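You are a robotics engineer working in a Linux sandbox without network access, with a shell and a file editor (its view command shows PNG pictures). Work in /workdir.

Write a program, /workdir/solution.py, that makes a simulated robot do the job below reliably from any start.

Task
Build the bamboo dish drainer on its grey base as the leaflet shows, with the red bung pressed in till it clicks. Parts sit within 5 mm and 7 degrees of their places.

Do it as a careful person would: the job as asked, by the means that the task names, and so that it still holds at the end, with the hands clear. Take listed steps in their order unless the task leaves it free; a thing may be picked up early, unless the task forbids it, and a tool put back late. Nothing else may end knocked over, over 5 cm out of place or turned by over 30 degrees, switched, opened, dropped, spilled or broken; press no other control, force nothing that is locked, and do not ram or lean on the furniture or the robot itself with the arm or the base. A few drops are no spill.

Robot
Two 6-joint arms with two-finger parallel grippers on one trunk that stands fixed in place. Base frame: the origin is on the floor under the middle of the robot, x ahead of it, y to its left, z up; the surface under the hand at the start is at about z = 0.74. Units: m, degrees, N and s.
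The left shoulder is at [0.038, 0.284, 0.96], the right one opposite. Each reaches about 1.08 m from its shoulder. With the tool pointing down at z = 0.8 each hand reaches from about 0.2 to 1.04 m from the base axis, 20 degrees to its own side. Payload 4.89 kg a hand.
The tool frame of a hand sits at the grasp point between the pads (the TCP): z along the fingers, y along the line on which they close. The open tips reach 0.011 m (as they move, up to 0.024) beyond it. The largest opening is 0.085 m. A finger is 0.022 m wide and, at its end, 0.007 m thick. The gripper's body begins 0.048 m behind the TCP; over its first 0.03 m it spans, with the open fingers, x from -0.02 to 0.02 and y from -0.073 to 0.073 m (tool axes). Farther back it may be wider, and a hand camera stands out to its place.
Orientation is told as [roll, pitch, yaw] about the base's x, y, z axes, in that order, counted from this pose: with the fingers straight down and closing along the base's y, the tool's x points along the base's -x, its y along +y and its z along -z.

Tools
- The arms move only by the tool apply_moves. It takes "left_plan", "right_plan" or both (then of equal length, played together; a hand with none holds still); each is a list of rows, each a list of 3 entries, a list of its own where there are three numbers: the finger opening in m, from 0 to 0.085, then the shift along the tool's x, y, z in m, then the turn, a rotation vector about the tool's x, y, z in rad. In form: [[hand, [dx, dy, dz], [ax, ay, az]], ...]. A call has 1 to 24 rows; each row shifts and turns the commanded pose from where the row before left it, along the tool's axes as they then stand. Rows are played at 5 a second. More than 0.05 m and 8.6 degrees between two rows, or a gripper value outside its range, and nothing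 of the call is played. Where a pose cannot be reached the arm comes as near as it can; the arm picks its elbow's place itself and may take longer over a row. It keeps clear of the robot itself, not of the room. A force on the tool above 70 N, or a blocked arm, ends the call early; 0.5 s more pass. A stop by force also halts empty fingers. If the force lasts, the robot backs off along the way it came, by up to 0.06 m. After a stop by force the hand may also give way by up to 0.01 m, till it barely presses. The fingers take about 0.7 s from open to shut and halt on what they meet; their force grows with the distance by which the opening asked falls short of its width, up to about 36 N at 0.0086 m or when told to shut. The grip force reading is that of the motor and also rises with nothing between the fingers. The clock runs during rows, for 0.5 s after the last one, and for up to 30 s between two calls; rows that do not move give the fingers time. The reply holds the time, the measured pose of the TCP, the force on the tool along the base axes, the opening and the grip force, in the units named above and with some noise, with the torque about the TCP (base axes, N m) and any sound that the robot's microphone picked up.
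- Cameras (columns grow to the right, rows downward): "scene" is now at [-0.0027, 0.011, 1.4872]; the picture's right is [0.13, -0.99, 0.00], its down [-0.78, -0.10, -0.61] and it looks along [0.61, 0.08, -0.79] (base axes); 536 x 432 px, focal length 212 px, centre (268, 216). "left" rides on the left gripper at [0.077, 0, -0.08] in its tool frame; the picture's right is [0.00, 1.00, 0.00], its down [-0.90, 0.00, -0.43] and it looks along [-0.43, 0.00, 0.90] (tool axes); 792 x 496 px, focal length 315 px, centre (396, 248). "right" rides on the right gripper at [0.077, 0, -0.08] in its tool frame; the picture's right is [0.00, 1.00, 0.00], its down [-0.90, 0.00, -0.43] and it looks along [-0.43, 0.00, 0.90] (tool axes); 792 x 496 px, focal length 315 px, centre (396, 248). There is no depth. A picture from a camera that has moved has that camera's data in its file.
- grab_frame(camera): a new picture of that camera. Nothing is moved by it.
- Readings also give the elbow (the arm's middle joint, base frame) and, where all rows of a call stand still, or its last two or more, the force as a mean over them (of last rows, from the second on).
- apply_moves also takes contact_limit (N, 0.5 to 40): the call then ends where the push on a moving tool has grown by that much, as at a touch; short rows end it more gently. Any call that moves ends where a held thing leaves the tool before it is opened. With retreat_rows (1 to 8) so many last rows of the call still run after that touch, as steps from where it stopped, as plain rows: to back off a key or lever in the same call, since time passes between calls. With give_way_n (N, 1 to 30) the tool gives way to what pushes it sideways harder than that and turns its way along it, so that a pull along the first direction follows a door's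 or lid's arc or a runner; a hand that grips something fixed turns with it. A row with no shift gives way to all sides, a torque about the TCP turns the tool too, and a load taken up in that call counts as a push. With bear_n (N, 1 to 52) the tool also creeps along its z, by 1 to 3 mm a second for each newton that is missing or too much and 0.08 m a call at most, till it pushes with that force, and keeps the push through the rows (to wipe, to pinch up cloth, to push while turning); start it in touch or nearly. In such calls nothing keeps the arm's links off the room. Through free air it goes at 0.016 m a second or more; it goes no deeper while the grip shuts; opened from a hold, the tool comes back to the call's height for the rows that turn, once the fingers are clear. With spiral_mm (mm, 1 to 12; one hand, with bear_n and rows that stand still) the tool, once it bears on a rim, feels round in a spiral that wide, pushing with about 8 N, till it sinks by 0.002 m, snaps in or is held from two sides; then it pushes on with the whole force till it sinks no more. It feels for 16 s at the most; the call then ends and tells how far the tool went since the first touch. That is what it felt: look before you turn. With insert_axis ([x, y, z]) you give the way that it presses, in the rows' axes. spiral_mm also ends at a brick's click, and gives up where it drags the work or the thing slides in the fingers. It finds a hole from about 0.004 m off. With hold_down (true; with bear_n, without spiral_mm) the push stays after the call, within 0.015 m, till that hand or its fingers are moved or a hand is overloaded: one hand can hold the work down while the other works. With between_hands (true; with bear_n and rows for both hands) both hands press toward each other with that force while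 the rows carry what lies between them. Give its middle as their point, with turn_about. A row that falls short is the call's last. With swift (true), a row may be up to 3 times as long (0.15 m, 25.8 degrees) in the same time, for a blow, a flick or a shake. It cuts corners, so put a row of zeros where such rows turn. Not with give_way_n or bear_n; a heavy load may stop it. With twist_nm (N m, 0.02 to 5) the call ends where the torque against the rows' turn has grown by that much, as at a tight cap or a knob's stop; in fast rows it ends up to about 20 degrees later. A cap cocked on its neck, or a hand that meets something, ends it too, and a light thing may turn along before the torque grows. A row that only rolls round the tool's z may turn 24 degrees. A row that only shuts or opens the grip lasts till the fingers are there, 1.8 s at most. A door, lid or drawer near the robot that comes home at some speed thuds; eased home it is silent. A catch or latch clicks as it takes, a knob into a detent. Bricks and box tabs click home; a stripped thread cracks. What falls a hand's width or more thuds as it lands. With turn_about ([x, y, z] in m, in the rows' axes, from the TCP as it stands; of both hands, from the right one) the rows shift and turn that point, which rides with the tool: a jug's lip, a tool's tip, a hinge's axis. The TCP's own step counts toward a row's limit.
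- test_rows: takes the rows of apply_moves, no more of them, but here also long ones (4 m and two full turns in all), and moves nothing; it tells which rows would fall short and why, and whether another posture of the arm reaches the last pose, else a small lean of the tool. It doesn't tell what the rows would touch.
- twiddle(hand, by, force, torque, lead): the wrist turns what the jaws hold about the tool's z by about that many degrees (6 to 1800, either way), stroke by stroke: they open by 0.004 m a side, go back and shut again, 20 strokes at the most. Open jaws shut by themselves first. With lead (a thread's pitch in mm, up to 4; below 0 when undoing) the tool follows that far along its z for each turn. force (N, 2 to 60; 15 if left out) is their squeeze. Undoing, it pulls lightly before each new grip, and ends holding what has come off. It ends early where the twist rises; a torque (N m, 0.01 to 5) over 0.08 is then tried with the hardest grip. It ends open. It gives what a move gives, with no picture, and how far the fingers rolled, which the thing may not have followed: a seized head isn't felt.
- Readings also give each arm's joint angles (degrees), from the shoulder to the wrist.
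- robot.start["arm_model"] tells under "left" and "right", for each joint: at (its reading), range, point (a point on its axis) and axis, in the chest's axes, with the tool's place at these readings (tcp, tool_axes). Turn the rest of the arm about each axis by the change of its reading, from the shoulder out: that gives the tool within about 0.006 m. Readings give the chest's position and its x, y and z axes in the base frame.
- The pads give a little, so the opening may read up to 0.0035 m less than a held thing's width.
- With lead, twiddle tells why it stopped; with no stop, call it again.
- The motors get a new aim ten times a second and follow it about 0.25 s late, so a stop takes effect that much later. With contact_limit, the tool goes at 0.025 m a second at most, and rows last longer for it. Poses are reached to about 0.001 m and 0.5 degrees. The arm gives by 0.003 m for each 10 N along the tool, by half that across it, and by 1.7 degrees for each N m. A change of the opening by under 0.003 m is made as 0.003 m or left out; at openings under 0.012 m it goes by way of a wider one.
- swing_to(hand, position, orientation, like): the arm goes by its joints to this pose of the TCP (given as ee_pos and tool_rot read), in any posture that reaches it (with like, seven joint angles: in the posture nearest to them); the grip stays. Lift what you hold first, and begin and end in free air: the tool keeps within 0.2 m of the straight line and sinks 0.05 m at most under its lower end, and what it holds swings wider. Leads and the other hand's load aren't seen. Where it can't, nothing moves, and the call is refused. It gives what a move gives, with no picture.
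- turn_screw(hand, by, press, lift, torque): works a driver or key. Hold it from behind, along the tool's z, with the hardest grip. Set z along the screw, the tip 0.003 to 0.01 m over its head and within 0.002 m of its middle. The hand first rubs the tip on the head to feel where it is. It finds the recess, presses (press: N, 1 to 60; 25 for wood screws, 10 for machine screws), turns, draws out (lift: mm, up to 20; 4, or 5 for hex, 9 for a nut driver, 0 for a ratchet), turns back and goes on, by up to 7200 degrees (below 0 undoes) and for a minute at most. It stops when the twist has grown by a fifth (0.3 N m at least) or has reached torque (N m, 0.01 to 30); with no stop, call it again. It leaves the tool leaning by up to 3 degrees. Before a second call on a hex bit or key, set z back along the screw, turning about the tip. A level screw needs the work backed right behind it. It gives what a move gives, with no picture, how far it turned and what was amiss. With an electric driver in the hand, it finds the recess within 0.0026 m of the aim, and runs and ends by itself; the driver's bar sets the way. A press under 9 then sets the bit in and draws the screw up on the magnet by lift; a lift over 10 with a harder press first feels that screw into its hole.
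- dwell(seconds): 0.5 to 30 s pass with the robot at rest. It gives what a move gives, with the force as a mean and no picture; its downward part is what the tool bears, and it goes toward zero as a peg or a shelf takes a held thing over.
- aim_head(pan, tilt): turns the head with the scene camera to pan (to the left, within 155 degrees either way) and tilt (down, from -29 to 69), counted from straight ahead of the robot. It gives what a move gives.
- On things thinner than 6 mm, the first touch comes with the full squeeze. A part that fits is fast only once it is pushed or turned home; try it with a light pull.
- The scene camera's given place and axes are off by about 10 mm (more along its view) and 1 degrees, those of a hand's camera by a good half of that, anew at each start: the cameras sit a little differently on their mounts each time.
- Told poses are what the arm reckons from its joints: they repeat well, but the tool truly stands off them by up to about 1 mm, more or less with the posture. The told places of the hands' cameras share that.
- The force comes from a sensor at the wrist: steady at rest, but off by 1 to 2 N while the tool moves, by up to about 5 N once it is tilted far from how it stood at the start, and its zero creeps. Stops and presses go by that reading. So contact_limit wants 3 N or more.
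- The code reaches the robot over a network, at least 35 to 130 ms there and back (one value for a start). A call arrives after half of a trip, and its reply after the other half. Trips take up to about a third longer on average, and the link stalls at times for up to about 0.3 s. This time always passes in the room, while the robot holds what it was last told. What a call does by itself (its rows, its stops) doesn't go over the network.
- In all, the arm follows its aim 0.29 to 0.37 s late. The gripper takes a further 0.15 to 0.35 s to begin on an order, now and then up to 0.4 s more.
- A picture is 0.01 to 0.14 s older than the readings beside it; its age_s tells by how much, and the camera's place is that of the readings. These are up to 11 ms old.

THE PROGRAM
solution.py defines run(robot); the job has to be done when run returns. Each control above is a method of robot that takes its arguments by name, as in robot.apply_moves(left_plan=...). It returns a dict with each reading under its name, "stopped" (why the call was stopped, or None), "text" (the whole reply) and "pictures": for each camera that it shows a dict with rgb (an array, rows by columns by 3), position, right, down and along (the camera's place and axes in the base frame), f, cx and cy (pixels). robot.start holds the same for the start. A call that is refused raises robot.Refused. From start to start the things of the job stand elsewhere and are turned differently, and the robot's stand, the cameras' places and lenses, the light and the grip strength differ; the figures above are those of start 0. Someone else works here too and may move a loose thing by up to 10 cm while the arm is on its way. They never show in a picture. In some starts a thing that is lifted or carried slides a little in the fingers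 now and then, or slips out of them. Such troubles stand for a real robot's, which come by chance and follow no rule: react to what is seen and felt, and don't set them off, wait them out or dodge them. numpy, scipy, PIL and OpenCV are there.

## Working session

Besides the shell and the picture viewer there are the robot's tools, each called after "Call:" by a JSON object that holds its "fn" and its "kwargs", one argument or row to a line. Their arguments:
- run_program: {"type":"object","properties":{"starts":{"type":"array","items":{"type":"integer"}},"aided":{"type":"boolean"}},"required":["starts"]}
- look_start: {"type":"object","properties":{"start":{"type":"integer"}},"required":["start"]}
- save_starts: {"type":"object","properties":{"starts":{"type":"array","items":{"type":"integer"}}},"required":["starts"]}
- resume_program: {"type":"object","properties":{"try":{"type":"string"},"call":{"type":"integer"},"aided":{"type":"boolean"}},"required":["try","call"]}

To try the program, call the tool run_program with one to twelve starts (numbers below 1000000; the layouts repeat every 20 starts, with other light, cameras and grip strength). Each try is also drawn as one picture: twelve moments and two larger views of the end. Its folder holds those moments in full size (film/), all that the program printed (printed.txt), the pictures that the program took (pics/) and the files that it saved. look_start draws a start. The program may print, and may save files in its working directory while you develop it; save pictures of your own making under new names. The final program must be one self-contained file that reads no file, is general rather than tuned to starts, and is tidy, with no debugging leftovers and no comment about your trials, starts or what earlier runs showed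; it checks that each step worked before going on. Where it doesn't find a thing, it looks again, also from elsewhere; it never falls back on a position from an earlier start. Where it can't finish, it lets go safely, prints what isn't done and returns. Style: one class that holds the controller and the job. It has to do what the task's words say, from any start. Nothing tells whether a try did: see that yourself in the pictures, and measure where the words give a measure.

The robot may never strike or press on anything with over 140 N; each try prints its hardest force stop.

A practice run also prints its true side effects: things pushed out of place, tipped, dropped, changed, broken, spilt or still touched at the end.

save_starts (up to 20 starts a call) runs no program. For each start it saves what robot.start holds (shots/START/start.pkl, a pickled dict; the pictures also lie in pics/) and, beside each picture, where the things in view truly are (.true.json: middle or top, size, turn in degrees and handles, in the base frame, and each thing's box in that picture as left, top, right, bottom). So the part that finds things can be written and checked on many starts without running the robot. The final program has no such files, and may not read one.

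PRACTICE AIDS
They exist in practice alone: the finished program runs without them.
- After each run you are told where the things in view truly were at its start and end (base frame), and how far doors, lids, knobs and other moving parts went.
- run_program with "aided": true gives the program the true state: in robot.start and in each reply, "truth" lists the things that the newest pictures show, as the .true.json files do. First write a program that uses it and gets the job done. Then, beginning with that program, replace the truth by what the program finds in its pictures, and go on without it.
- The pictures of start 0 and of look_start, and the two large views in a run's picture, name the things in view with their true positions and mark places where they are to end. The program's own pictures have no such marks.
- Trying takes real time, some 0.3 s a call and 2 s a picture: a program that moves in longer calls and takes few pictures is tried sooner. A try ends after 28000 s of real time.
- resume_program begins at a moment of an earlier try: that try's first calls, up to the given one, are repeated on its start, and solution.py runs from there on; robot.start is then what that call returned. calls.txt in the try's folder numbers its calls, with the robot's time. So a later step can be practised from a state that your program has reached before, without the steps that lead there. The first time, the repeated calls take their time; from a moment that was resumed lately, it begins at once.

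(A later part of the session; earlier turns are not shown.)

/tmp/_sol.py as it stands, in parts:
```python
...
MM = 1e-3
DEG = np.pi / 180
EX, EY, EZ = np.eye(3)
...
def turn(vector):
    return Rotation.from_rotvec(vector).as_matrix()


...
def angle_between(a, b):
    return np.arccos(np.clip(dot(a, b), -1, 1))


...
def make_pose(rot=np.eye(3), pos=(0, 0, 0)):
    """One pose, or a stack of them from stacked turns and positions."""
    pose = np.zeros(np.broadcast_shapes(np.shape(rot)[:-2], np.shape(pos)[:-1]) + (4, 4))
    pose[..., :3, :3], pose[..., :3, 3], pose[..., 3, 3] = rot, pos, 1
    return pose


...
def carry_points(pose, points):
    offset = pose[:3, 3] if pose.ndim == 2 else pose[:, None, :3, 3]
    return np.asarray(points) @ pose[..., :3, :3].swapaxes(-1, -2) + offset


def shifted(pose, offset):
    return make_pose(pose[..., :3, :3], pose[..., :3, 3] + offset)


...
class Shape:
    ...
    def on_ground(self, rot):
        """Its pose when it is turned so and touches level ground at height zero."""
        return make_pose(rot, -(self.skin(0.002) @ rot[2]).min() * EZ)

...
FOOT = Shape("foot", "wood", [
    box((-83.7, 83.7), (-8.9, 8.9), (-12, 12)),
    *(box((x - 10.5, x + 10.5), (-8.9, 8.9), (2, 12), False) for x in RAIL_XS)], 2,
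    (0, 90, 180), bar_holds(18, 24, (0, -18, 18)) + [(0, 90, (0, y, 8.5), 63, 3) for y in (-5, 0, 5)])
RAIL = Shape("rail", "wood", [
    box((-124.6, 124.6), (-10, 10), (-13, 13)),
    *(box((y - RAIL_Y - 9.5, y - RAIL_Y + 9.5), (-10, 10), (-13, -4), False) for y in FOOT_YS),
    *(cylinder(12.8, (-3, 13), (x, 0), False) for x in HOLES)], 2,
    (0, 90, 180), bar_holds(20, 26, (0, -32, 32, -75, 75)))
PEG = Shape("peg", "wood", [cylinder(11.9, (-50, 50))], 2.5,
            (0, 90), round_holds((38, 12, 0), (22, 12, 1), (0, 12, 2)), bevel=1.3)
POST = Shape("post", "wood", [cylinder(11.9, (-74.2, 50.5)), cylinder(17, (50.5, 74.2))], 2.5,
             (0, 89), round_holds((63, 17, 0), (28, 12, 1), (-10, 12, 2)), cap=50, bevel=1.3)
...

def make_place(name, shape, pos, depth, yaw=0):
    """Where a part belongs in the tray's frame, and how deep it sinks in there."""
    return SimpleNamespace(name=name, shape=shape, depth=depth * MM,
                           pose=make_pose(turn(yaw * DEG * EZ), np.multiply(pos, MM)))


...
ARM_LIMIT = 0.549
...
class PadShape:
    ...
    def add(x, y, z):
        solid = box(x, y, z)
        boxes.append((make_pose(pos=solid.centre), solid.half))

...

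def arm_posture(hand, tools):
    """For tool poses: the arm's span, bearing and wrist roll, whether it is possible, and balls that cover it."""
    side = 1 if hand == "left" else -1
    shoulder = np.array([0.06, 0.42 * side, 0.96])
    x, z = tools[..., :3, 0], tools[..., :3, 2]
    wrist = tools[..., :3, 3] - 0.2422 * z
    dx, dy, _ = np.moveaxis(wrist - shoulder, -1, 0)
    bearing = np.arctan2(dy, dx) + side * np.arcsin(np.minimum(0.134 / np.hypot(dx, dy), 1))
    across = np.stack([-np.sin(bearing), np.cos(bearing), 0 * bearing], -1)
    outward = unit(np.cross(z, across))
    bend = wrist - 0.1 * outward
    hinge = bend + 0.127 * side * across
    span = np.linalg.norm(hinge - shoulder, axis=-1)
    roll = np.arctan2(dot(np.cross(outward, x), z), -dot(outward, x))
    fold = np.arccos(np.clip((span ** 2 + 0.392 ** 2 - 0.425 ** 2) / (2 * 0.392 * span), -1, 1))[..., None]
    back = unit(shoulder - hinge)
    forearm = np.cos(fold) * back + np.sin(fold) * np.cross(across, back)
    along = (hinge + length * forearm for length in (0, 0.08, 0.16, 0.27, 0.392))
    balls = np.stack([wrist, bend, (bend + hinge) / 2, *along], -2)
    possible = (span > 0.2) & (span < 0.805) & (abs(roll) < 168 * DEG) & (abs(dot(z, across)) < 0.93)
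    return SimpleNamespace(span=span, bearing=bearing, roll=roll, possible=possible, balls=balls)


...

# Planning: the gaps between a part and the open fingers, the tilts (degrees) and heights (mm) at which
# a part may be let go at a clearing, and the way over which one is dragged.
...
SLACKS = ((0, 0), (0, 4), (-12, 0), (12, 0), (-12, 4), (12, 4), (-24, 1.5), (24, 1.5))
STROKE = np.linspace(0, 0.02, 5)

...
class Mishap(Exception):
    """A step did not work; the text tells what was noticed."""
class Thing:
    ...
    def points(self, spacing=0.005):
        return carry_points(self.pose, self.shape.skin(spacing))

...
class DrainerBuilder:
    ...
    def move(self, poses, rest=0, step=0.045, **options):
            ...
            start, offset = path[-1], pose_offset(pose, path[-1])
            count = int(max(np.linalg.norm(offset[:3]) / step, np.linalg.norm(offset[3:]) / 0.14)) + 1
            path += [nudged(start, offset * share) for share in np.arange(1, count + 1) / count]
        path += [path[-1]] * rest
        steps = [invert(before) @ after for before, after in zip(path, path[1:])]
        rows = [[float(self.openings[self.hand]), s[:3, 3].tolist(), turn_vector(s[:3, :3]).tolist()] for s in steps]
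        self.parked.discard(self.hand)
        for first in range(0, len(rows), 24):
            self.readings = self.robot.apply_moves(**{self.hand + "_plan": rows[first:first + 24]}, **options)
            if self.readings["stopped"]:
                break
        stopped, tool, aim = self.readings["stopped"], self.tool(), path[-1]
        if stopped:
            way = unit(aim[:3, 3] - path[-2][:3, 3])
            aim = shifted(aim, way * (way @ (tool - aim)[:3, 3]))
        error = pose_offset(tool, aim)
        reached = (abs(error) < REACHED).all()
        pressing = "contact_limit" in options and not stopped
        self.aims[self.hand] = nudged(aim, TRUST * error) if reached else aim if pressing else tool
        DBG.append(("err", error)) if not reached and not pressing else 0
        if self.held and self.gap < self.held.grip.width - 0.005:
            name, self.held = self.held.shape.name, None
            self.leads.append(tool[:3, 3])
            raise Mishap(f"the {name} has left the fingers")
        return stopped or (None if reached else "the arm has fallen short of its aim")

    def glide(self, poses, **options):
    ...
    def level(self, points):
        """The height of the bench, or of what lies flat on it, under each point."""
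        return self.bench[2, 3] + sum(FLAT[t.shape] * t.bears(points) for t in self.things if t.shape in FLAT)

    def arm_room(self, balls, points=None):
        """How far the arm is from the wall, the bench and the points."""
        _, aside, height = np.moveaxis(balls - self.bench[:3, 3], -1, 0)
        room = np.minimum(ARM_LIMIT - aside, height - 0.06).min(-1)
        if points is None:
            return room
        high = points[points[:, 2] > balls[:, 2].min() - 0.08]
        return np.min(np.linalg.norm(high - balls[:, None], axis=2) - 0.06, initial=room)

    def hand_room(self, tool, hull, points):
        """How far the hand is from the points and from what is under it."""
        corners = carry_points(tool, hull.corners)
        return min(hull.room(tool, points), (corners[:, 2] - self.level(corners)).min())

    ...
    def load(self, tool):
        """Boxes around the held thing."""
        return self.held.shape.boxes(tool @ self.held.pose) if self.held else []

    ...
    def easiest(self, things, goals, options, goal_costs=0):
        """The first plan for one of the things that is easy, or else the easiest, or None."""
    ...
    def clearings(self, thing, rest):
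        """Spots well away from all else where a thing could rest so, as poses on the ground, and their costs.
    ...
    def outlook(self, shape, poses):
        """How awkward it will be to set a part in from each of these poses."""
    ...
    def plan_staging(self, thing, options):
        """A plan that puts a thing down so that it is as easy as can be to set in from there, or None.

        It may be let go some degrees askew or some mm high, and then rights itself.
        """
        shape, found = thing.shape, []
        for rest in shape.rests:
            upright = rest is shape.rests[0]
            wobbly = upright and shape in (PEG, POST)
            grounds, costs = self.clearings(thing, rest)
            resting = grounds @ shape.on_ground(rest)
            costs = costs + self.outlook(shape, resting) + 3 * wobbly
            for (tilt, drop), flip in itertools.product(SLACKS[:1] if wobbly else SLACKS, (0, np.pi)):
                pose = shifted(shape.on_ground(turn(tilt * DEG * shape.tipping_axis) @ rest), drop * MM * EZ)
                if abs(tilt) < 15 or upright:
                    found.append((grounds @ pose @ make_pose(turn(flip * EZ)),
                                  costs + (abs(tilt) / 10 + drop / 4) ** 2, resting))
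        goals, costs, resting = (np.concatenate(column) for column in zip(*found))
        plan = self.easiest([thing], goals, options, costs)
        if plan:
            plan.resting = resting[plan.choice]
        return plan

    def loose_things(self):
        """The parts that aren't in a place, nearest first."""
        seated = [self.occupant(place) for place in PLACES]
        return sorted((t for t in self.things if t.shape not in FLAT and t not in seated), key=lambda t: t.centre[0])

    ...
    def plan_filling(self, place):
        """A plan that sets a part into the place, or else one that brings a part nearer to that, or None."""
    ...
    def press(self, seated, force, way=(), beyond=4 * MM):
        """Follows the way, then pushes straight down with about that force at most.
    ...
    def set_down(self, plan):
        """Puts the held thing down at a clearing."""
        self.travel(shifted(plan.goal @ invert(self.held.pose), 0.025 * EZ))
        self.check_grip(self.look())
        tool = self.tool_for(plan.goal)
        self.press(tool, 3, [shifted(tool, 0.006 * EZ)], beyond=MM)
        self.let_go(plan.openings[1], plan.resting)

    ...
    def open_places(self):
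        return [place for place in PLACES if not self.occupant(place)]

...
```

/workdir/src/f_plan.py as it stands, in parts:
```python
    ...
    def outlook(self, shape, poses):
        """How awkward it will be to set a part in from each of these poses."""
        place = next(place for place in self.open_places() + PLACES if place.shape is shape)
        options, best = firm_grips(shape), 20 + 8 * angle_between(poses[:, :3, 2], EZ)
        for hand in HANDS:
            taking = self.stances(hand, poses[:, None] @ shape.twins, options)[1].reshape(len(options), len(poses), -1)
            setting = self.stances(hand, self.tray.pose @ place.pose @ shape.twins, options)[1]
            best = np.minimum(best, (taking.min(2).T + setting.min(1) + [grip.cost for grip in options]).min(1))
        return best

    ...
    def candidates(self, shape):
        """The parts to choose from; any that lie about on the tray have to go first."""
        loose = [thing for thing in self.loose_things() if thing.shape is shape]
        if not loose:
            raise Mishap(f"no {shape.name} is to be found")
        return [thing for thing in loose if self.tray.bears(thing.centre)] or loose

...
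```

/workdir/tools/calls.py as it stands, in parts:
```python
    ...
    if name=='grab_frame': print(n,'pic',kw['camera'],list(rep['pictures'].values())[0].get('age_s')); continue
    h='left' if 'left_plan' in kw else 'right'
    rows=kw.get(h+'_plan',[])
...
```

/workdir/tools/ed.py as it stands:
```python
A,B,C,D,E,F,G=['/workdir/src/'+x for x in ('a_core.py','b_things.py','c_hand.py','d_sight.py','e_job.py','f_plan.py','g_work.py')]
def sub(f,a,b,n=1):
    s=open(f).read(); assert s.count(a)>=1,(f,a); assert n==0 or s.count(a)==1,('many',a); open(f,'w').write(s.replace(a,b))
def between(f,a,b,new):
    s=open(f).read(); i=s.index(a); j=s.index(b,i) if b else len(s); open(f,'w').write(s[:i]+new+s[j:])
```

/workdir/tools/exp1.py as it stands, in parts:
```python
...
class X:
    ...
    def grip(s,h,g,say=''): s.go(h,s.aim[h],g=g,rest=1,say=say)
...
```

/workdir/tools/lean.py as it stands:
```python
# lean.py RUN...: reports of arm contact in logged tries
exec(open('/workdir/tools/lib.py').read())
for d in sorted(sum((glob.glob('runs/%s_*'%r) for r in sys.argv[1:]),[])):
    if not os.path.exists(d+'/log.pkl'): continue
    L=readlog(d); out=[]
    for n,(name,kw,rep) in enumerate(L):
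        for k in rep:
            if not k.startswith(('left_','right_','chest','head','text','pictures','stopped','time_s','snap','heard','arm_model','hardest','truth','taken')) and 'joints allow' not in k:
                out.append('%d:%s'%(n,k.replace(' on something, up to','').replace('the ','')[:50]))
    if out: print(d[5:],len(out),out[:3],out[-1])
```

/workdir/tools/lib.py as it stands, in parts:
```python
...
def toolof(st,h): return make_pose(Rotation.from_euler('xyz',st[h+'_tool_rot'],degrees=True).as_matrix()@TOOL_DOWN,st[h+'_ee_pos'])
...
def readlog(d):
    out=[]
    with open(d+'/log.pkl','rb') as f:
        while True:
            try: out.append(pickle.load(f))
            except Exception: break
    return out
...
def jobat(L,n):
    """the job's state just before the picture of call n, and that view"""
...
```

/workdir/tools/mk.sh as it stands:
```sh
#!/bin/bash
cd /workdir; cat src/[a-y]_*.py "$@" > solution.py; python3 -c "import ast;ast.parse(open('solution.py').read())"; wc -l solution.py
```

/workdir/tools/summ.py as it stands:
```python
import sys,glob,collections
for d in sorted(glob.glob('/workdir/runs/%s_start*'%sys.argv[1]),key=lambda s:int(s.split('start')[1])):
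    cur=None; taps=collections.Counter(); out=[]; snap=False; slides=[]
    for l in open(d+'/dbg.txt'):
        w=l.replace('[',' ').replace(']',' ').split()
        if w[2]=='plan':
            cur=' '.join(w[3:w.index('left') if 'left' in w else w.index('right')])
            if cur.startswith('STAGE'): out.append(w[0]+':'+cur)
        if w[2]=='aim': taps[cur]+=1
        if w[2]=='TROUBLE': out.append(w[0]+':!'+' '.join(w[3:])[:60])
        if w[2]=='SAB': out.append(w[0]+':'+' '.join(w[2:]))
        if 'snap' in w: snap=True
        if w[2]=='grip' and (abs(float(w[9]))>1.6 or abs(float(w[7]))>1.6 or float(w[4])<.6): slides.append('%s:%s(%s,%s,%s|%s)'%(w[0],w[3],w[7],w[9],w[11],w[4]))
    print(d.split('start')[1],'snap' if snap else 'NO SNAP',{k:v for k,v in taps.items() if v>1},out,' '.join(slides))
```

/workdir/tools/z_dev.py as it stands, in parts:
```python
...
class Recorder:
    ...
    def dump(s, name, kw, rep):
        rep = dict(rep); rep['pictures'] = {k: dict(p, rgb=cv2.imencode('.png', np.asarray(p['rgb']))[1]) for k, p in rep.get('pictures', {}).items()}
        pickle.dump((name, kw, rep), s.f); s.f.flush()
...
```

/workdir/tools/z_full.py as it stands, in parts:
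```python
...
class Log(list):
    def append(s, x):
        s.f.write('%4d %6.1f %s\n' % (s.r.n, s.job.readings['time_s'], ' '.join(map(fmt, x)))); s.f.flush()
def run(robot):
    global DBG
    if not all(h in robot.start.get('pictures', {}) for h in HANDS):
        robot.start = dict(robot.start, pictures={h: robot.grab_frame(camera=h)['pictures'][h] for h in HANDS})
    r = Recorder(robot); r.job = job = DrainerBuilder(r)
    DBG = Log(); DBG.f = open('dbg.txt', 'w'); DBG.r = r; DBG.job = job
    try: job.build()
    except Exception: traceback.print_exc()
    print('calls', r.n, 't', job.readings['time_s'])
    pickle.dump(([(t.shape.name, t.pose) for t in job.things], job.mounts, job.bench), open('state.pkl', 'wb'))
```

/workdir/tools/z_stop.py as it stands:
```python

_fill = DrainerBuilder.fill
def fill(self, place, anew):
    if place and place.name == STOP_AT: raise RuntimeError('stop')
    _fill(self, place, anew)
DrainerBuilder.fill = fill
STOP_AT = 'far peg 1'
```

```bash
cd /workdir; cat > tools/t_arm.py <<'EOF'
exec(open('/workdir/tools/lib.py').read())
rows=[]
for d in sorted(sum((glob.glob('runs/%s_*'%r) for r in sys.argv[1:]),[])):
    if not os.path.exists(d+'/log.pkl'): continue
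    L=readlog(d); bench=None
    for n,(name,kw,rep) in enumerate(L):
        if 'snap' in rep and rep['snap']['bench'] is not None: bench=rep['snap']['bench']; things=rep['snap']['things']
        if name!='apply_moves' or bench is None: continue
        h='left' if 'left_plan' in kw else 'right'; t=toolof(rep,h); P=arm_posture(h,t)
        lean=[k.split('up to ')[1] for k in rep if 'leant' in k]
        if lean or P.balls[:,2].min()<.835: rows.append((d[5:].replace('_start','s'),n,h,lean,P.balls,bench,angle_between(t[:3,2],-EZ)/DEG,rep[h+'_elbow'],things))
pickle.dump(rows,open('/tmp/arm.pkl','wb'))
EOF
OMP_NUM_THREADS=1 python3 tools/t_arm.py '01?' '02?'; python3 - <<'EOF'
import pickle,numpy as np
np.set_printoptions(precision=0,suppress=True,linewidth=200)
R=pickle.load(open('/tmp/arm.pkl','rb')); seen=set()
for r in sorted(R,key=lambda r:r[4][:,2].min()):
    d,n,h,lean,B,bench,ang,el,th=r; key=(d,h,bool(lean),round(B[3,2]*100),round(B[3,0]*30))
    if key in seen or (not lean and B[:,2].min()>.818): continue
    seen.add(key); print(d,n,h[0],lean,round(ang),'bend',(B[1]-bench[:3,3])*1000,'hinge',(B[3]-bench[:3,3])*1000,'x',round(bench[0,3]*1000),'elb',np.linalg.norm(B[-1]-el).round(3))
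EOF
```

```text
020s317 157 l ['31 N'] 66 bend [-287.   40.   67.] hinge [-246.  160.   67.] x 730 elb 0.003
020s317 193 r [] 66 bend [-281.  -34.   67.] hinge [-200. -132.   67.] x 730 elb 0.003
020s318 176 r ['11 N'] 66 bend [-284.   11.   68.] hinge [-218.  -98.   68.] x 729 elb 0.003
022s318 196 r ['24 N'] 66 bend [-283.   33.   69.] hinge [-214.  -73.   69.] x 729 elb 0.003
013s32 113 l ['66 N'] 66 bend [-284.   45.   69.] hinge [-240.  165.   69.] x 680 elb 0.003
022s318 141 r [] 66 bend [-282.   -7.   69.] hinge [-220. -117.   69.] x 729 elb 0.003
022s318 252 l [] 66 bend [-283.   47.   69.] hinge [-213.  153.   69.] x 729 elb 0.004
022s318 49 l ['11 N'] 66 bend [-283.   48.   70.] hinge [-213.  154.   70.] x 729 elb 0.003
020s318 101 l ['24 N'] 66 bend [-282.   61.   69.] hinge [-214.  169.   69.] x 729 elb 0.003
013s32 115 l [] 66 bend [-284.   45.   69.] hinge [-240.  165.   69.] x 680 elb 0.004
014s105 148 l ['39 N'] 67 bend [-278.  -23.   68.] hinge [-212.   85.   68.] x 630 elb 0.003
014s104 144 r [] 66 bend [-282.   -9.   70.] hinge [-193. -100.   70.] x 580 elb 0.003
014s105 166 r [] 66 bend [-281.   -1.   71.] hinge [-186.  -85.   71.] x 630 elb 0.003
013s32 132 r [] 66 bend [-283.   -4.   73.] hinge [-193.  -94.   73.] x 680 elb 0.003
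022s318 161 r ['29 N'] 66 bend [-316.   -9.   80.] hinge [-251. -118.   80.] x 729 elb 0.003
020s317 158 l ['29 N'] 66 bend [-321.   43.   80.] hinge [-278.  162.   80.] x 730 elb 0.003
020s318 121 r ['30 N'] 66 bend [-317.    5.   82.] hinge [-249. -102.   82.] x 729 elb 0.003
022s318 197 r ['24 N'] 66 bend [-318.   32.   84.] hinge [-245.  -72.   84.] x 729 elb 0.003
014s105 149 l ['39 N'] 67 bend [-315.  -21.   84.] hinge [-244.   84.   84.] x 630 elb 0.003
014s107 44 r ['6 N'] 49 bend [-225. -281.  169.] hinge [-219. -408.  169.] x 580 elb 0.003
014s107 55 r ['54 N'] 54 bend [-237. -288.  171.] hinge [-234. -415.  171.] x 580 elb 0.002
014s107 46 r ['61 N'] 50 bend [-228. -283.  176.] hinge [-223. -410.  176.] x 580 elb 0.003
```

```bash
cd /workdir; awk '$1>=34 && $1<=60' runs/014_start107/dbg.txt | grep "plan\|TROUBLE\|SAB" | cut -c1-190 | sed 's/  */ /g'; python3 - <<'EOF'
exec(open('/workdir/tools/lib.py').read())
L=readlog('runs/014_start107')
for n in (44,46,55):
    r=L[n][2]; print(n,r['right_ee_pos'],r['right_tool_rot'],r['right_joint angles'],r['right_elbow'],r['left_ee_pos'],[k for k in r if 'leant' in k], r['right_force'])
    t=toolof(r,'right'); P=arm_posture('right',t); cam=carry_points(t,(0.08,0,-0.1)); print(' span',P.span,'cam',cam*1000,'dist to forearm',np.linalg.norm(P.balls[3:]-cam,axis=1)*1000,'tcp',np.linalg.norm(P.balls[3:]-t[:3,3],axis=1)*1000)
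EOF
grep -h "plan STAGE" runs/019_start217/dbg.txt | cut -c1-150
```

```text
 34 109.8 SAB bung 0.17 [ -39.21 -166.14 61.51]
 36 113.5 TROUBLE the bung has left the fingers
 43 127.8 plan bung right c6.0 w14 open [28, 28] at [ 563.96 -112.89 754.89] | lean 49 roll 19 | lean 0 roll -63
 46 137.6 TROUBLE stopped in row 2 (right hand): the arm was blocked (forearm on something outside); the commanded pose is now the measured one
 53 151.7 plan bung right c7.9 w14 open [28, 28] at [ 563.76 -112.69 756.56] | lean 54 roll -147 | lean 0 roll -63
 55 163.2 TROUBLE stopped in row 15 (right hand): the arm was blocked (forearm on something outside); the commanded pose is now the measured one
44 [0.5544, -0.1343, 0.8107] [16.6, -46.5, 26.0] [2.4, 37.4, 0.0, 136.3, 212.1, 57.3, -19.1] [0.3171, -0.4019, 1.2981] [0.3599, 0.3302, 1.1004] ['the right forearm leant on something, up to 6 N'] [4.0, -0.4, -1.1]
 span 0.3054152224949516 cam [ 454.95 -214.59  818.64] dist to forearm [227.03 272.39 331.13 423.42 533.67] tcp [343.54 379.25 427.13 506.37 605.59]
46 [0.5529, -0.1335, 0.8261] [17.1, -48.2, 25.7] [2.1, 35.7, 0.0, 137.1, 212.9, 56.3, -18.7] [0.3079, -0.4039, 1.3051] [0.36, 0.3302, 1.1004] ['the right forearm leant on something, up to 61 N'] [3.9, 0.1, -2.2]
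 span 0.30014012756190056 cam [ 453.4  -214.02  830.17] dist to forearm [228.5  272.94 331.01 422.72 532.58] tcp [344.85 379.43 426.38 504.69 603.22]
55 [0.5444, -0.1299, 0.8379] [0.1, 54.3, -130.6] [1.2, 36.5, 0.0, 138.7, 218.1, 52.9, 146.9] [0.3119, -0.4081, 1.3021] [0.36, 0.3302, 1.1004] ['the right forearm leant on something, up to 54 N'] [4.1, -0.3, -2.0]
 span 0.2897328180266725 cam [ 521.8  -156.    961.22] dist to forearm [311.2  312.97 334.43 389.67 473.81] tcp [349.29 378.28 420.7  494.44 589.59]
  57  163.7 plan STAGE foot left  c38.7 w63 open [77, 77] at [696.19 582.63 748.11] | lean 15 roll   66 | lean 15 roll   20
  68  193.1 plan STAGE foot left  c13.4 w63 open [77, 77] at [554.18 113.25 748.56] | lean 60 roll    7 | lean 30 roll   21
```

```bash
cd /workdir; cat > solution.py <<'EOF'
from PIL import Image
def run(robot):
    robot.aim_head(pan=-40, tilt=55)
    Image.fromarray(robot.grab_frame(camera='scene')['pictures']['scene']['rgb']).save('a.png')
    robot.swing_to(hand='left', position=[0.36, 0.15, 0.98], orientation=[-80, 0, 0])
    Image.fromarray(robot.grab_frame(camera='left')['pictures']['left']['rgb']).save('b.png')
EOF
```

```text
(no output)
```

Call:
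{"fn": "resume_program", "kwargs": {
  "try": "014_start107",
  "call": 45
}}

```text
start 107: the program ran to its end; ended at 140 s after 4 calls; force stops 0; side effects: drainer pot is still touched; picture: runs/023_start107/film.png
truly, at the start (base frame, m): notched drainer foot middle [0.53, 0.317, 0.76], turned -90.0 degrees; drilled drainer rail middle [0.562, 0.472, 0.753], turned -1.0 degrees; notched drainer foot middle [0.53, 0.265, 0.76], turned -90.0 degrees; drilled drainer rail middle [0.55, 0.369, 0.761], turned 0.0 degrees; plate peg middle [0.633, -0.303, 0.799], turned -94.0 degrees; plate peg middle [0.629, -0.353, 0.799], turned -94.0 degrees; plate peg middle [0.588, -0.25, 0.799], turned -94.0 degrees; plate peg middle [0.585, -0.299, 0.799], turned -94.0 degrees; plate peg middle [0.581, -0.349, 0.799], turned -94.0 degrees; tall glass post middle [0.636, -0.253, 0.823], turned -94.0 degrees; plate peg middle [0.578, -0.399, 0.799], turned -94.0 degrees; plate peg middle [0.54, -0.246, 0.799], turned -94.0 degrees; plate peg middle [0.537, -0.296, 0.799], turned -94.0 degrees; plate peg middle [0.533, -0.346, 0.799], turned -94.0 degrees; plate peg middle [0.53, -0.396, 0.799], turned -94.0 degrees; tall glass post middle [0.626, -0.403, 0.823], turned -94.0 degrees
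truly, at the end (base frame, m): notched drainer foot middle [0.53, 0.317, 0.76], turned -90.0 degrees; notched drainer foot middle [0.53, 0.265, 0.76], turned -90.0 degrees; drilled drainer rail middle [0.55, 0.369, 0.761], turned 0.0 degrees; plate peg middle [0.633, -0.303, 0.799], turned -94.0 degrees; plate peg middle [0.629, -0.353, 0.799], turned -94.0 degrees; plate peg middle [0.588, -0.25, 0.799], turned -94.0 degrees; plate peg middle [0.585, -0.299, 0.799], turned -94.0 degrees; plate peg middle [0.581, -0.349, 0.799], turned -94.0 degrees; tall glass post middle [0.636, -0.253, 0.823], turned -94.0 degrees; plate peg middle [0.578, -0.399, 0.799], turned -94.0 degrees; plate peg middle [0.54, -0.246, 0.799], turned -94.0 degrees; plate peg middle [0.537, -0.296, 0.799], turned -94.0 degrees; plate peg middle [0.533, -0.346, 0.799], turned -94.0 degrees; plate peg middle [0.53, -0.396, 0.799], turned -94.0 degrees; tall glass post middle [0.626, -0.403, 0.823], turned -94.0 degrees; steel cutlery pot middle [0.406, -0.412, 0.796], turned 2.0 degrees
```

```bash
cd /workdir; tools/mk.sh tools/z_dev.py tools/z_full.py; python3 - <<'EOF'
import cv2,numpy as np
b=cv2.rotate(cv2.imread('/workdir/runs/023_start107/b.png'),cv2.ROTATE_90_CLOCKWISE)[200:640]
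cv2.imwrite('/workdir/v/b.png',b)
EOF
grep " cup " runs/014_start107/dbg.txt | head -5 | cut -c1-120
```

```text
1784 solution.py
  28   86.0 cup 0.85 668 [ 405.78 -412.36  795.34][0. 0. 1.] right
 272  605.7 plan cup right  c0.0 w56 open [70, 70] at [ 405.78 -412.36  796.14] | lean  0 roll    2 | lean  0 roll   -1
 274  614.1 review cup 0.69 0.56 239 [ 0.53  0.08 -0.18 -0.06  0.08  0.  ]
 279  624.2 grip cup 0.73 0.53 237 [ 0.15 -0.02 -0.12  0.01  0.03 -0.  ]
 283  631.5 review cup 0.80 0.64 192 [-0.53 -0.16  0.12 -0.25  0.42 -0.  ]
```

View /workdir/v/b.png

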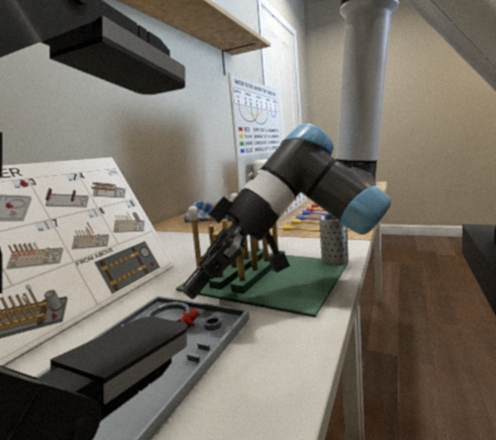

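```bash
cd /workdir; cat > /tmp/e1.py <<'EOF'
exec(open('/workdir/tools/ed.py').read())
sub(C,'''def arm_posture(hand, tools):
''','''BALL_RADII = np.array([60, 75, 70, 80, 60, 60, 60, 60]) * MM


def arm_posture(hand, tools):
''')
between(E,'        _, aside, height = np.moveaxis(balls','    def hand_room(','''        _, aside, height = np.moveaxis(balls - self.bench[:3, 3], -1, 0)
        room = np.minimum(ARM_LIMIT - aside, height - BALL_RADII).min(-1)
        if points is None:
            return room
        high = points[points[:, 2] > balls[:, 2].min() - 0.1]
        return np.min(np.linalg.norm(high - balls[:, None], axis=2) - BALL_RADII[:, None], initial=room)

''')
sub(E,'''        return stopped or (None if reached else "the arm has fallen short of its aim")
''','''        leaning = next((reading for reading in self.readings if "leant on" in reading), None)
        if leaning and options.get("contact_limit"):
            raise Mishap(leaning)
        return stopped or leaning or (None if reached else "the arm has fallen short of its aim")
''')
between(E,'# Planning: the gaps','STROKE = ','''# Planning: the gaps between a part and the open fingers, and the way over which a part is dragged.
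MARGINS = (7 * MM, 4 * MM, 2.5 * MM)
''')
sub(B,'''def make_place(name''','''def slacks(shape, upright):
    """The tilts (degrees) and heights (mm) at which a shape may be let go and still settles into a rest."""
    if upright and shape in (PEG, POST):
        return [(0, 0)]
    steep = [(30, 0)] if not shape.is_round else [(24, 1.5)] if upright else []
    askew = [(12, 0), (12, 4)] + steep
    return [(0, 0), (0, 4)] + askew + [(-tilt, drop) for tilt, drop in askew]


def make_place(name''')
between(F,'        """A plan that puts a thing down so that','    def loose_things(','''        """A plan that puts a thing down so that it is as easy as can be to set in from there, or None."""
        shape, found = thing.shape, []
        for rest in shape.rests:
            upright = rest is shape.rests[0]
            grounds, costs = self.clearings(thing, rest)
            resting = grounds @ shape.on_ground(rest)
            costs = costs + self.outlook(shape, resting) + 3 * (upright and shape in (PEG, POST))
            for (tilt, drop), flip in itertools.product(slacks(shape, upright), (0, np.pi)):
                pose = shifted(shape.on_ground(turn(tilt * DEG * shape.tipping_axis) @ rest), drop * MM * EZ)
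                found.append((grounds @ pose @ make_pose(turn(flip * EZ)),
                              costs + (abs(tilt) / 12 + drop / 4) ** 2, resting, np.full(len(costs), drop)))
        goals, costs, resting, drops = (np.concatenate(column) for column in zip(*found))
        plan = self.easiest([thing], goals, options, costs)
        if plan:
            plan.resting, plan.touches = resting[plan.choice], drops[plan.choice] == 0
        return plan

''')
sub(G,"self.press(tool, 3, [shifted(tool, 0.006 * EZ)], beyond=MM)","self.press(tool, 3, [shifted(tool, 0.006 * EZ)], beyond=4 * MM if plan.touches else MM)")
EOF
python3 /tmp/e1.py; cat > tools/t_plan.py <<'EOF'
# t_plan.py part runs: replans logged stagings and steep picks
exec(open('/workdir/tools/lib.py').read())
import re
def desc(p):
    if not p: return 'NONE'
    t0=p.thing.pose@p.twin@p.grip.tool; t1=p.goal@p.grip.tool
    return '%s%s c%.0f l%.0f/%.0f%s'%('S' if not p.place else 'P',p.hand[0],p.cost,angle_between(t0[:3,2],-EZ)/DEG,angle_between(t1[:3,2],-EZ)/DEG,'' if p.place else ' up%.1f'%p.resting[2,2])
for d in sorted(sum((glob.glob('runs/%s_*'%r) for r in sys.argv[2:]),[]))[int(sys.argv[1])::2]:
    if not os.path.exists(d+'/dbg.txt'): continue
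    L=None; done=set()
    for l in open(d+'/dbg.txt'):
        w=l.split()
        if w[2]!='plan': continue
        leans=[int(x) for x in re.findall(r'lean +(\d+)',l)]
        if w[3]!='STAGE' and max(leans)<40: continue
        L=L or readlog(d); n=int(w[0])+1
        while n<len(L) and L[n][0]!='grab_frame': n+=1
        if n>=len(L): continue
        try: job,v=jobat(L,n)
        except Exception: continue
        if job.held or not job.open_places(): continue
        place=job.open_places()[0]
        if place.name in done: continue
        done.add(place.name); out=[]
        for k in range(5):
            try: p=job.plan_filling(place)
            except Mishap as e: out.append(str(e)); break
            out.append(desc(p))
            if not p or p.place: break
            p.thing.pose=p.resting
        print(d[5:].replace('_start','s'),w[0],place.name,leans,'->',' | '.join(out),flush=True)
EOF
export OMP_NUM_THREADS=1; (timeout 550 python3 tools/t_plan.py 0 '01[1-49]' 020 > /tmp/p0.txt 2>&1 & timeout 550 python3 tools/t_plan.py 1 '01[1-49]' 020 > /tmp/p1.txt 2>&1; wait); cat /tmp/p0.txt /tmp/p1.txt | cut -c1-150
```

```text
011s0 27 bung [38, 10] -> Sl c14 l8/28 up0.4 | Pl c6 l50/15
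011s0 69 foot 2 [0, 0] -> Sl c45 l0/0 up-1.0 | Sl c45 l0/0 up-1.0 | Sl c45 l0/0 up-1.0 | Sl c45 l0/0 up-1.0 | Sl c45 l0/0 up-1.0
011s12 27 bung [36, 10] -> Sr c13 l36/10 up0.4 | Pl c7 l50/15
011s17 53 foot 2 [15, 15] -> Sl c39 l15/15 up0.0 | Sl c11 l60/30 up1.0 | Pr c1 l0/0
011s7 27 bung [22, 13] -> Sr c12 l22/13 up0.4 | Pr c6 l50/15
012s13 297 near peg 5 [0, 0] -> Sr c13 l0/0 up0.0 | Pr c11 l45/45
013s32 28 bung [37, 10] -> Sr c12 l37/10 up0.4 | Pl c7 l50/15
013s32 105 near rail [4, 66] -> Sl c15 l4/60 up1.0 | Pr c1 l0/0
014s100 28 bung [8, 40] -> Sl c14 l8/28 up0.4 | Pr c6 l50/15
014s104 44 bung [41, 10] -> Sr c15 l41/10 up0.4 | Pr c6 l50/15
014s104 116 near rail [3, 66] -> Sr c14 l3/60 up1.0 | Pr c0 l0/0
019s212 29 bung [24, 25] -> Sr c13 l24/13 up0.4 | Pl c7 l50/15
020s308 70 foot 2 [30, 48] -> Sl c13 l30/48 up1.0 | Pr c1 l0/0
020s318 92 near rail [1, 66] -> Sl c15 l1/60 up1.0 | Pr c1 l0/0
020s318 330 near peg 5 [19, 60] -> Pr c7 l19/60
011s1 27 bung [9, 40] -> Sr c13 l9/28 up0.4 | Pl c7 l50/15
013s37 54 foot 2 [15, 15] -> Sl c39 l15/15 up0.0 | Sl c11 l60/30 up1.0 | Pr c1 l0/0
014s101 28 bung [7, 40] -> Sr c12 l7/28 up0.4 | Pl c7 l50/15
014s101 105 near rail [32, 66] -> Sl c18 l32/60 up1.0 | Pr c1 l0/0
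014s101 265 near post [35, 60] -> Pr c11 l35/60
014s103 43 bung [15, 25] -> Sr c9 l15/25 up0.4 | Pr c6 l50/15
014s105 138 near rail [20, 67] -> Sl c16 l1/60 up1.0 | Pr c1 l0/0
014s107 28 bung [36, 10] -> Sr c12 l21/13 up0.4 | Pr c6 l50/15
019s217 57 foot 2 [15, 15] -> Sl c39 l15/15 up0.0 | Sl c11 l60/30 up1.0 | Pr c1 l0/0
020s312 29 bung [23, 25] -> Sr c13 l23/25 up0.4 | Pl c7 l50/15
020s317 55 foot 2 [15, 15] -> Sl c39 l15/15 up0.0 | Sl c11 l60/30 up1.0 | Pr c1 l0/0
020s317 116 far rail [2, 66] -> Sl c16 l2/60 up1.0 | Pr c2 l20/20
020s317 146 near rail [30, 66] -> Sl c17 l30/60 up1.0 | Pr c2 l20/20
020s319 130 far peg 2 [20, 60] -> Pr c8 l20/60
```

```bash
cd /workdir; sed -i 's/20 + 8 \* angle_between(poses\[:, :3, 2\], EZ)/20 * (1 + angle_between(poses[:, :3, 2], EZ))/' src/f_plan.py; cat > tools/t_flip.py <<'EOF'
# t_flip.py part: plans for parts that have fallen any way up
exec(open('/workdir/tools/lib.py').read())
def desc(p):
    if not p: return 'NONE'
    t0=p.thing.pose@p.twin@p.grip.tool; t1=p.goal@p.grip.tool
    return '%s%s c%.0f l%.0f/%.0f%s'%('S' if not p.place else 'P',p.hand[0],p.cost,angle_between(t0[:3,2],-EZ)/DEG,angle_between(t1[:3,2],-EZ)/DEG,'' if p.place else ' up%.1f'%p.resting[2,2])
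part=int(sys.argv[1]); rng=np.random.default_rng(part)
for d in (['019_start209','019_start218'],['019_start216','019_start211'])[part]:
    L=readlog('runs/'+d)
    for name,rests in (('bung',(3,)),('foot 2',(1,2)),('near rail',(1,2)),('near post',(1,)),('cup',(1,))):
        n=[int(l.split()[0]) for l in open('runs/%s/dbg.txt'%d) if ' plan '+name in l][0]+1
        while L[n][0]!='grab_frame': n+=1
        for r in rests:
            job,v=jobat(L,n); place=job.open_places()[0]; t=job.candidates(place.shape)[0]; s=t.shape
            pos=carry_points(job.bench,(rng.uniform(-.1,-.05),(.33 if s in(FOOT,RAIL) else -.3)+rng.uniform(-.02,.04),0)); pos[2]=job.level(pos)
            t.pose=make_pose(turn(rng.uniform(-3,3)*EZ),pos)@s.on_ground(s.rests[r]); out=[]; t0=time.time()
            for k in range(5):
                job.setbacks=k; p=job.plan_filling(place); out.append(desc(p))
                if not p or p.place: break
                p.thing.pose=p.resting
            print(d[-3:],name,r,' | '.join(out),round(time.time()-t0),flush=True)
EOF
export OMP_NUM_THREADS=1; (timeout 550 python3 tools/t_flip.py 0 > /tmp/p0.txt 2>&1 & timeout 550 python3 tools/t_flip.py 1 > /tmp/p1.txt 2>&1; wait); cat /tmp/p0.txt /tmp/p1.txt | cut -c1-150; tools/mk.sh tools/z_dev.py tools/z_full.py tools/z_stop.py; sed -i "s/raise RuntimeError('stop')/raise SystemExit/" tools/z_stop.py; sed -i 's/    except Exception: traceback.print_exc()/    except Exception: traceback.print_exc()\n    except SystemExit: pass/' tools/z_dev.py; tools/mk.sh tools/z_dev.py tools/z_full.py tools/z_stop.py
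```

```text
209 bung 3 Sr c20 l60/43 up0.4 | Pr c6 l50/15 6
209 foot 2 1 Sl c1 l0/0 up1.0 | Sl c54 l0/0 up0.0 | Sl c17 l30/48 up1.0 | Pl c2 l0/0 66
209 foot 2 2 Sl c3 l0/0 up1.0 | Sl c85 l0/0 up-1.0 | Sl c85 l0/0 up-1.0 | Sl c85 l0/0 up-1.0 | Sl c85 l0/0 up-1.0 90
209 near rail 1 Sl c15 l0/60 up1.0 | Pr c2 l0/0 6
209 near rail 2 Sl c66 l0/60 up-0.0 | Sr c16 l0/60 up1.0 | Pl c1 l0/0 14
209 near post 1 Pr c10 l44/45 2
209 cup 1 Pl c6 l45/45 4
218 bung 3 Sr c0 l0/0 up1.0 | Sr c21 l60/43 up0.4 | Pr c7 l50/15 24
218 foot 2 1 Sl c3 l0/0 up1.0 | Sl c17 l15/63 up1.0 | Pl c2 l0/0 30
218 foot 2 2 Sl c3 l0/0 up1.0 | Sl c84 l0/0 up-1.0 | Sl c84 l0/0 up-1.0 | Sl c85 l0/0 up-1.0 | Sl c86 l0/0 up-1.0 71
218 near rail 1 Sl c15 l0/60 up1.0 | Pr c2 l0/0 7
218 near rail 2 Sl c66 l0/60 up-0.0 | Sl c16 l0/60 up1.0 | Pl c1 l0/0 13
218 near post 1 Pr c10 l44/45 1
218 cup 1 Pr c6 l47/45 0
216 bung 3 Sr c21 l60/43 up0.4 | Pr c7 l50/15 6
216 foot 2 1 Sl c12 l60/30 up1.0 | Pr c2 l0/0 9
216 foot 2 2 Sl c90 l0/0 up-1.0 | Sl c84 l0/0 up-1.0 | Sl c84 l0/0 up-1.0 | Sl c85 l0/0 up-1.0 | Sl c85 l0/0 up-1.0 68
216 near rail 1 Sl c16 l0/60 up1.0 | Pr c2 l0/0 10
216 near rail 2 Sl c67 l0/60 up0.0 | Sr c16 l0/60 up1.0 | Pr c2 l0/0 14
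216 near post 1 Pr c11 l44/45 2
216 cup 1 Pr c6 l47/45 4
211 bung 3 Sr c20 l60/43 up0.4 | Pr c7 l50/15 6
211 foot 2 1 Sl c11 l60/30 up1.0 | Pr c2 l0/0 5
211 foot 2 2 Sl c83 l0/0 up-1.0 | Sl c84 l0/0 up-1.0 | Sl c85 l0/0 up-1.0 | Sl c85 l0/0 up-1.0 | Sl c85 l0/0 up-1.0 47
211 near rail 1 Sl c15 l20/62 up1.0 | Pl c1 l0/0 7
211 near rail 2 Sl c66 l0/60 up-0.0 | Sl c16 l0/60 up1.0 | Pl c2 l0/0 14
211 near post 1 Pr c10 l44/45 1
211 cup 1 Pr c6 l45/45 0
1799 solution.py
1799 solution.py
```

Call:
{"fn": "resume_program", "kwargs": {
  "try": "020_start318",
  "call": 91
}}

```text
start 318: the program ran to its end; ended at 453 s after 96 calls; force stops 0; side effects: none; picture: runs/024_start318/film.png
truly, at the start (base frame, m): notched drainer foot middle [0.63, 0.255, 0.76], turned 87.0 degrees; drilled drainer rail middle [0.7, 0.371, 0.761], turned 0.0 degrees; notched drainer foot middle [0.68, 0.215, 0.76], turned -90.0 degrees; drilled drainer rail middle [0.7, 0.319, 0.761], turned 0.0 degrees; plate peg middle [0.806, -0.35, 0.799], turned -95.0 degrees; plate peg middle [0.802, -0.4, 0.799], turned -95.0 degrees; plate peg middle [0.763, -0.296, 0.799], turned -95.0 degrees; plate peg middle [0.758, -0.346, 0.799], turned -95.0 degrees; plate peg middle [0.754, -0.396, 0.799], turned -95.0 degrees; tall glass post middle [0.81, -0.3, 0.823], turned -95.0 degrees; plate peg middle [0.749, -0.446, 0.799], turned -95.0 degrees; plate peg middle [0.715, -0.292, 0.799], turned -95.0 degrees; plate peg middle [0.71, -0.342, 0.799], turned -95.0 degrees; plate peg middle [0.706, -0.392, 0.799], turned -95.0 degrees; plate peg middle [0.702, -0.441, 0.799], turned -95.0 degrees; tall glass post middle [0.797, -0.45, 0.823], turned -95.0 degrees
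truly, at the end (base frame, m): notched drainer foot middle [0.729, 0.098, 0.758], turned 90.0 degrees; drilled drainer rail middle [0.687, -0.007, 0.763], turned -90.0 degrees; notched drainer foot middle [0.729, -0.112, 0.758], turned -90.0 degrees; drilled drainer rail middle [0.771, -0.007, 0.763], turned -90.0 degrees; plate peg middle [0.806, -0.35, 0.799], turned -95.0 degrees; plate peg middle [0.802, -0.4, 0.799], turned -95.0 degrees; plate peg middle [0.763, -0.296, 0.799], turned -95.0 degrees; plate peg middle [0.758, -0.346, 0.799], turned -95.0 degrees; plate peg middle [0.754, -0.396, 0.799], turned -95.0 degrees; tall glass post middle [0.81, -0.3, 0.823], turned -95.0 degrees; plate peg middle [0.749, -0.446, 0.799], turned -95.0 degrees; plate peg middle [0.715, -0.292, 0.799], turned -95.0 degrees; plate peg middle [0.71, -0.342, 0.799], turned -95.0 degrees; plate peg middle [0.706, -0.392, 0.799], turned -95.0 degrees; plate peg middle [0.702, -0.441, 0.799], turned -95.0 degrees; tall glass post middle [0.797, -0.45, 0.823], turned -95.0 degrees
Trouble: things have moved around the place of the near rail
```

```bash
cd /workdir && ls && ls runs | tail -20 && python3 tools/summ.py 024; python3 tools/lean.py 024; wc -l src/*
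```

```text
finals
pics
runs
shots
solution.py
src
start0
tools
v
019_start212
019_start213
019_start214
019_start215
019_start216
019_start217
019_start218
019_start219
020_start308
020_start309
020_start310
020_start312
020_start315
020_start317
020_start318
020_start319
021_start312
022_start318
023_start107
024_start318
318 NO SNAP {'near rail': 6} ['29:STAGE rail', '69:!things have moved around the place of the near rail', '77:STAGE rail'] 
  283 src/a_core.py
   97 src/b_things.py
  166 src/c_hand.py
  282 src/d_sight.py
  459 src/e_job.py
  231 src/f_plan.py
  230 src/g_work.py
 1748 total
```

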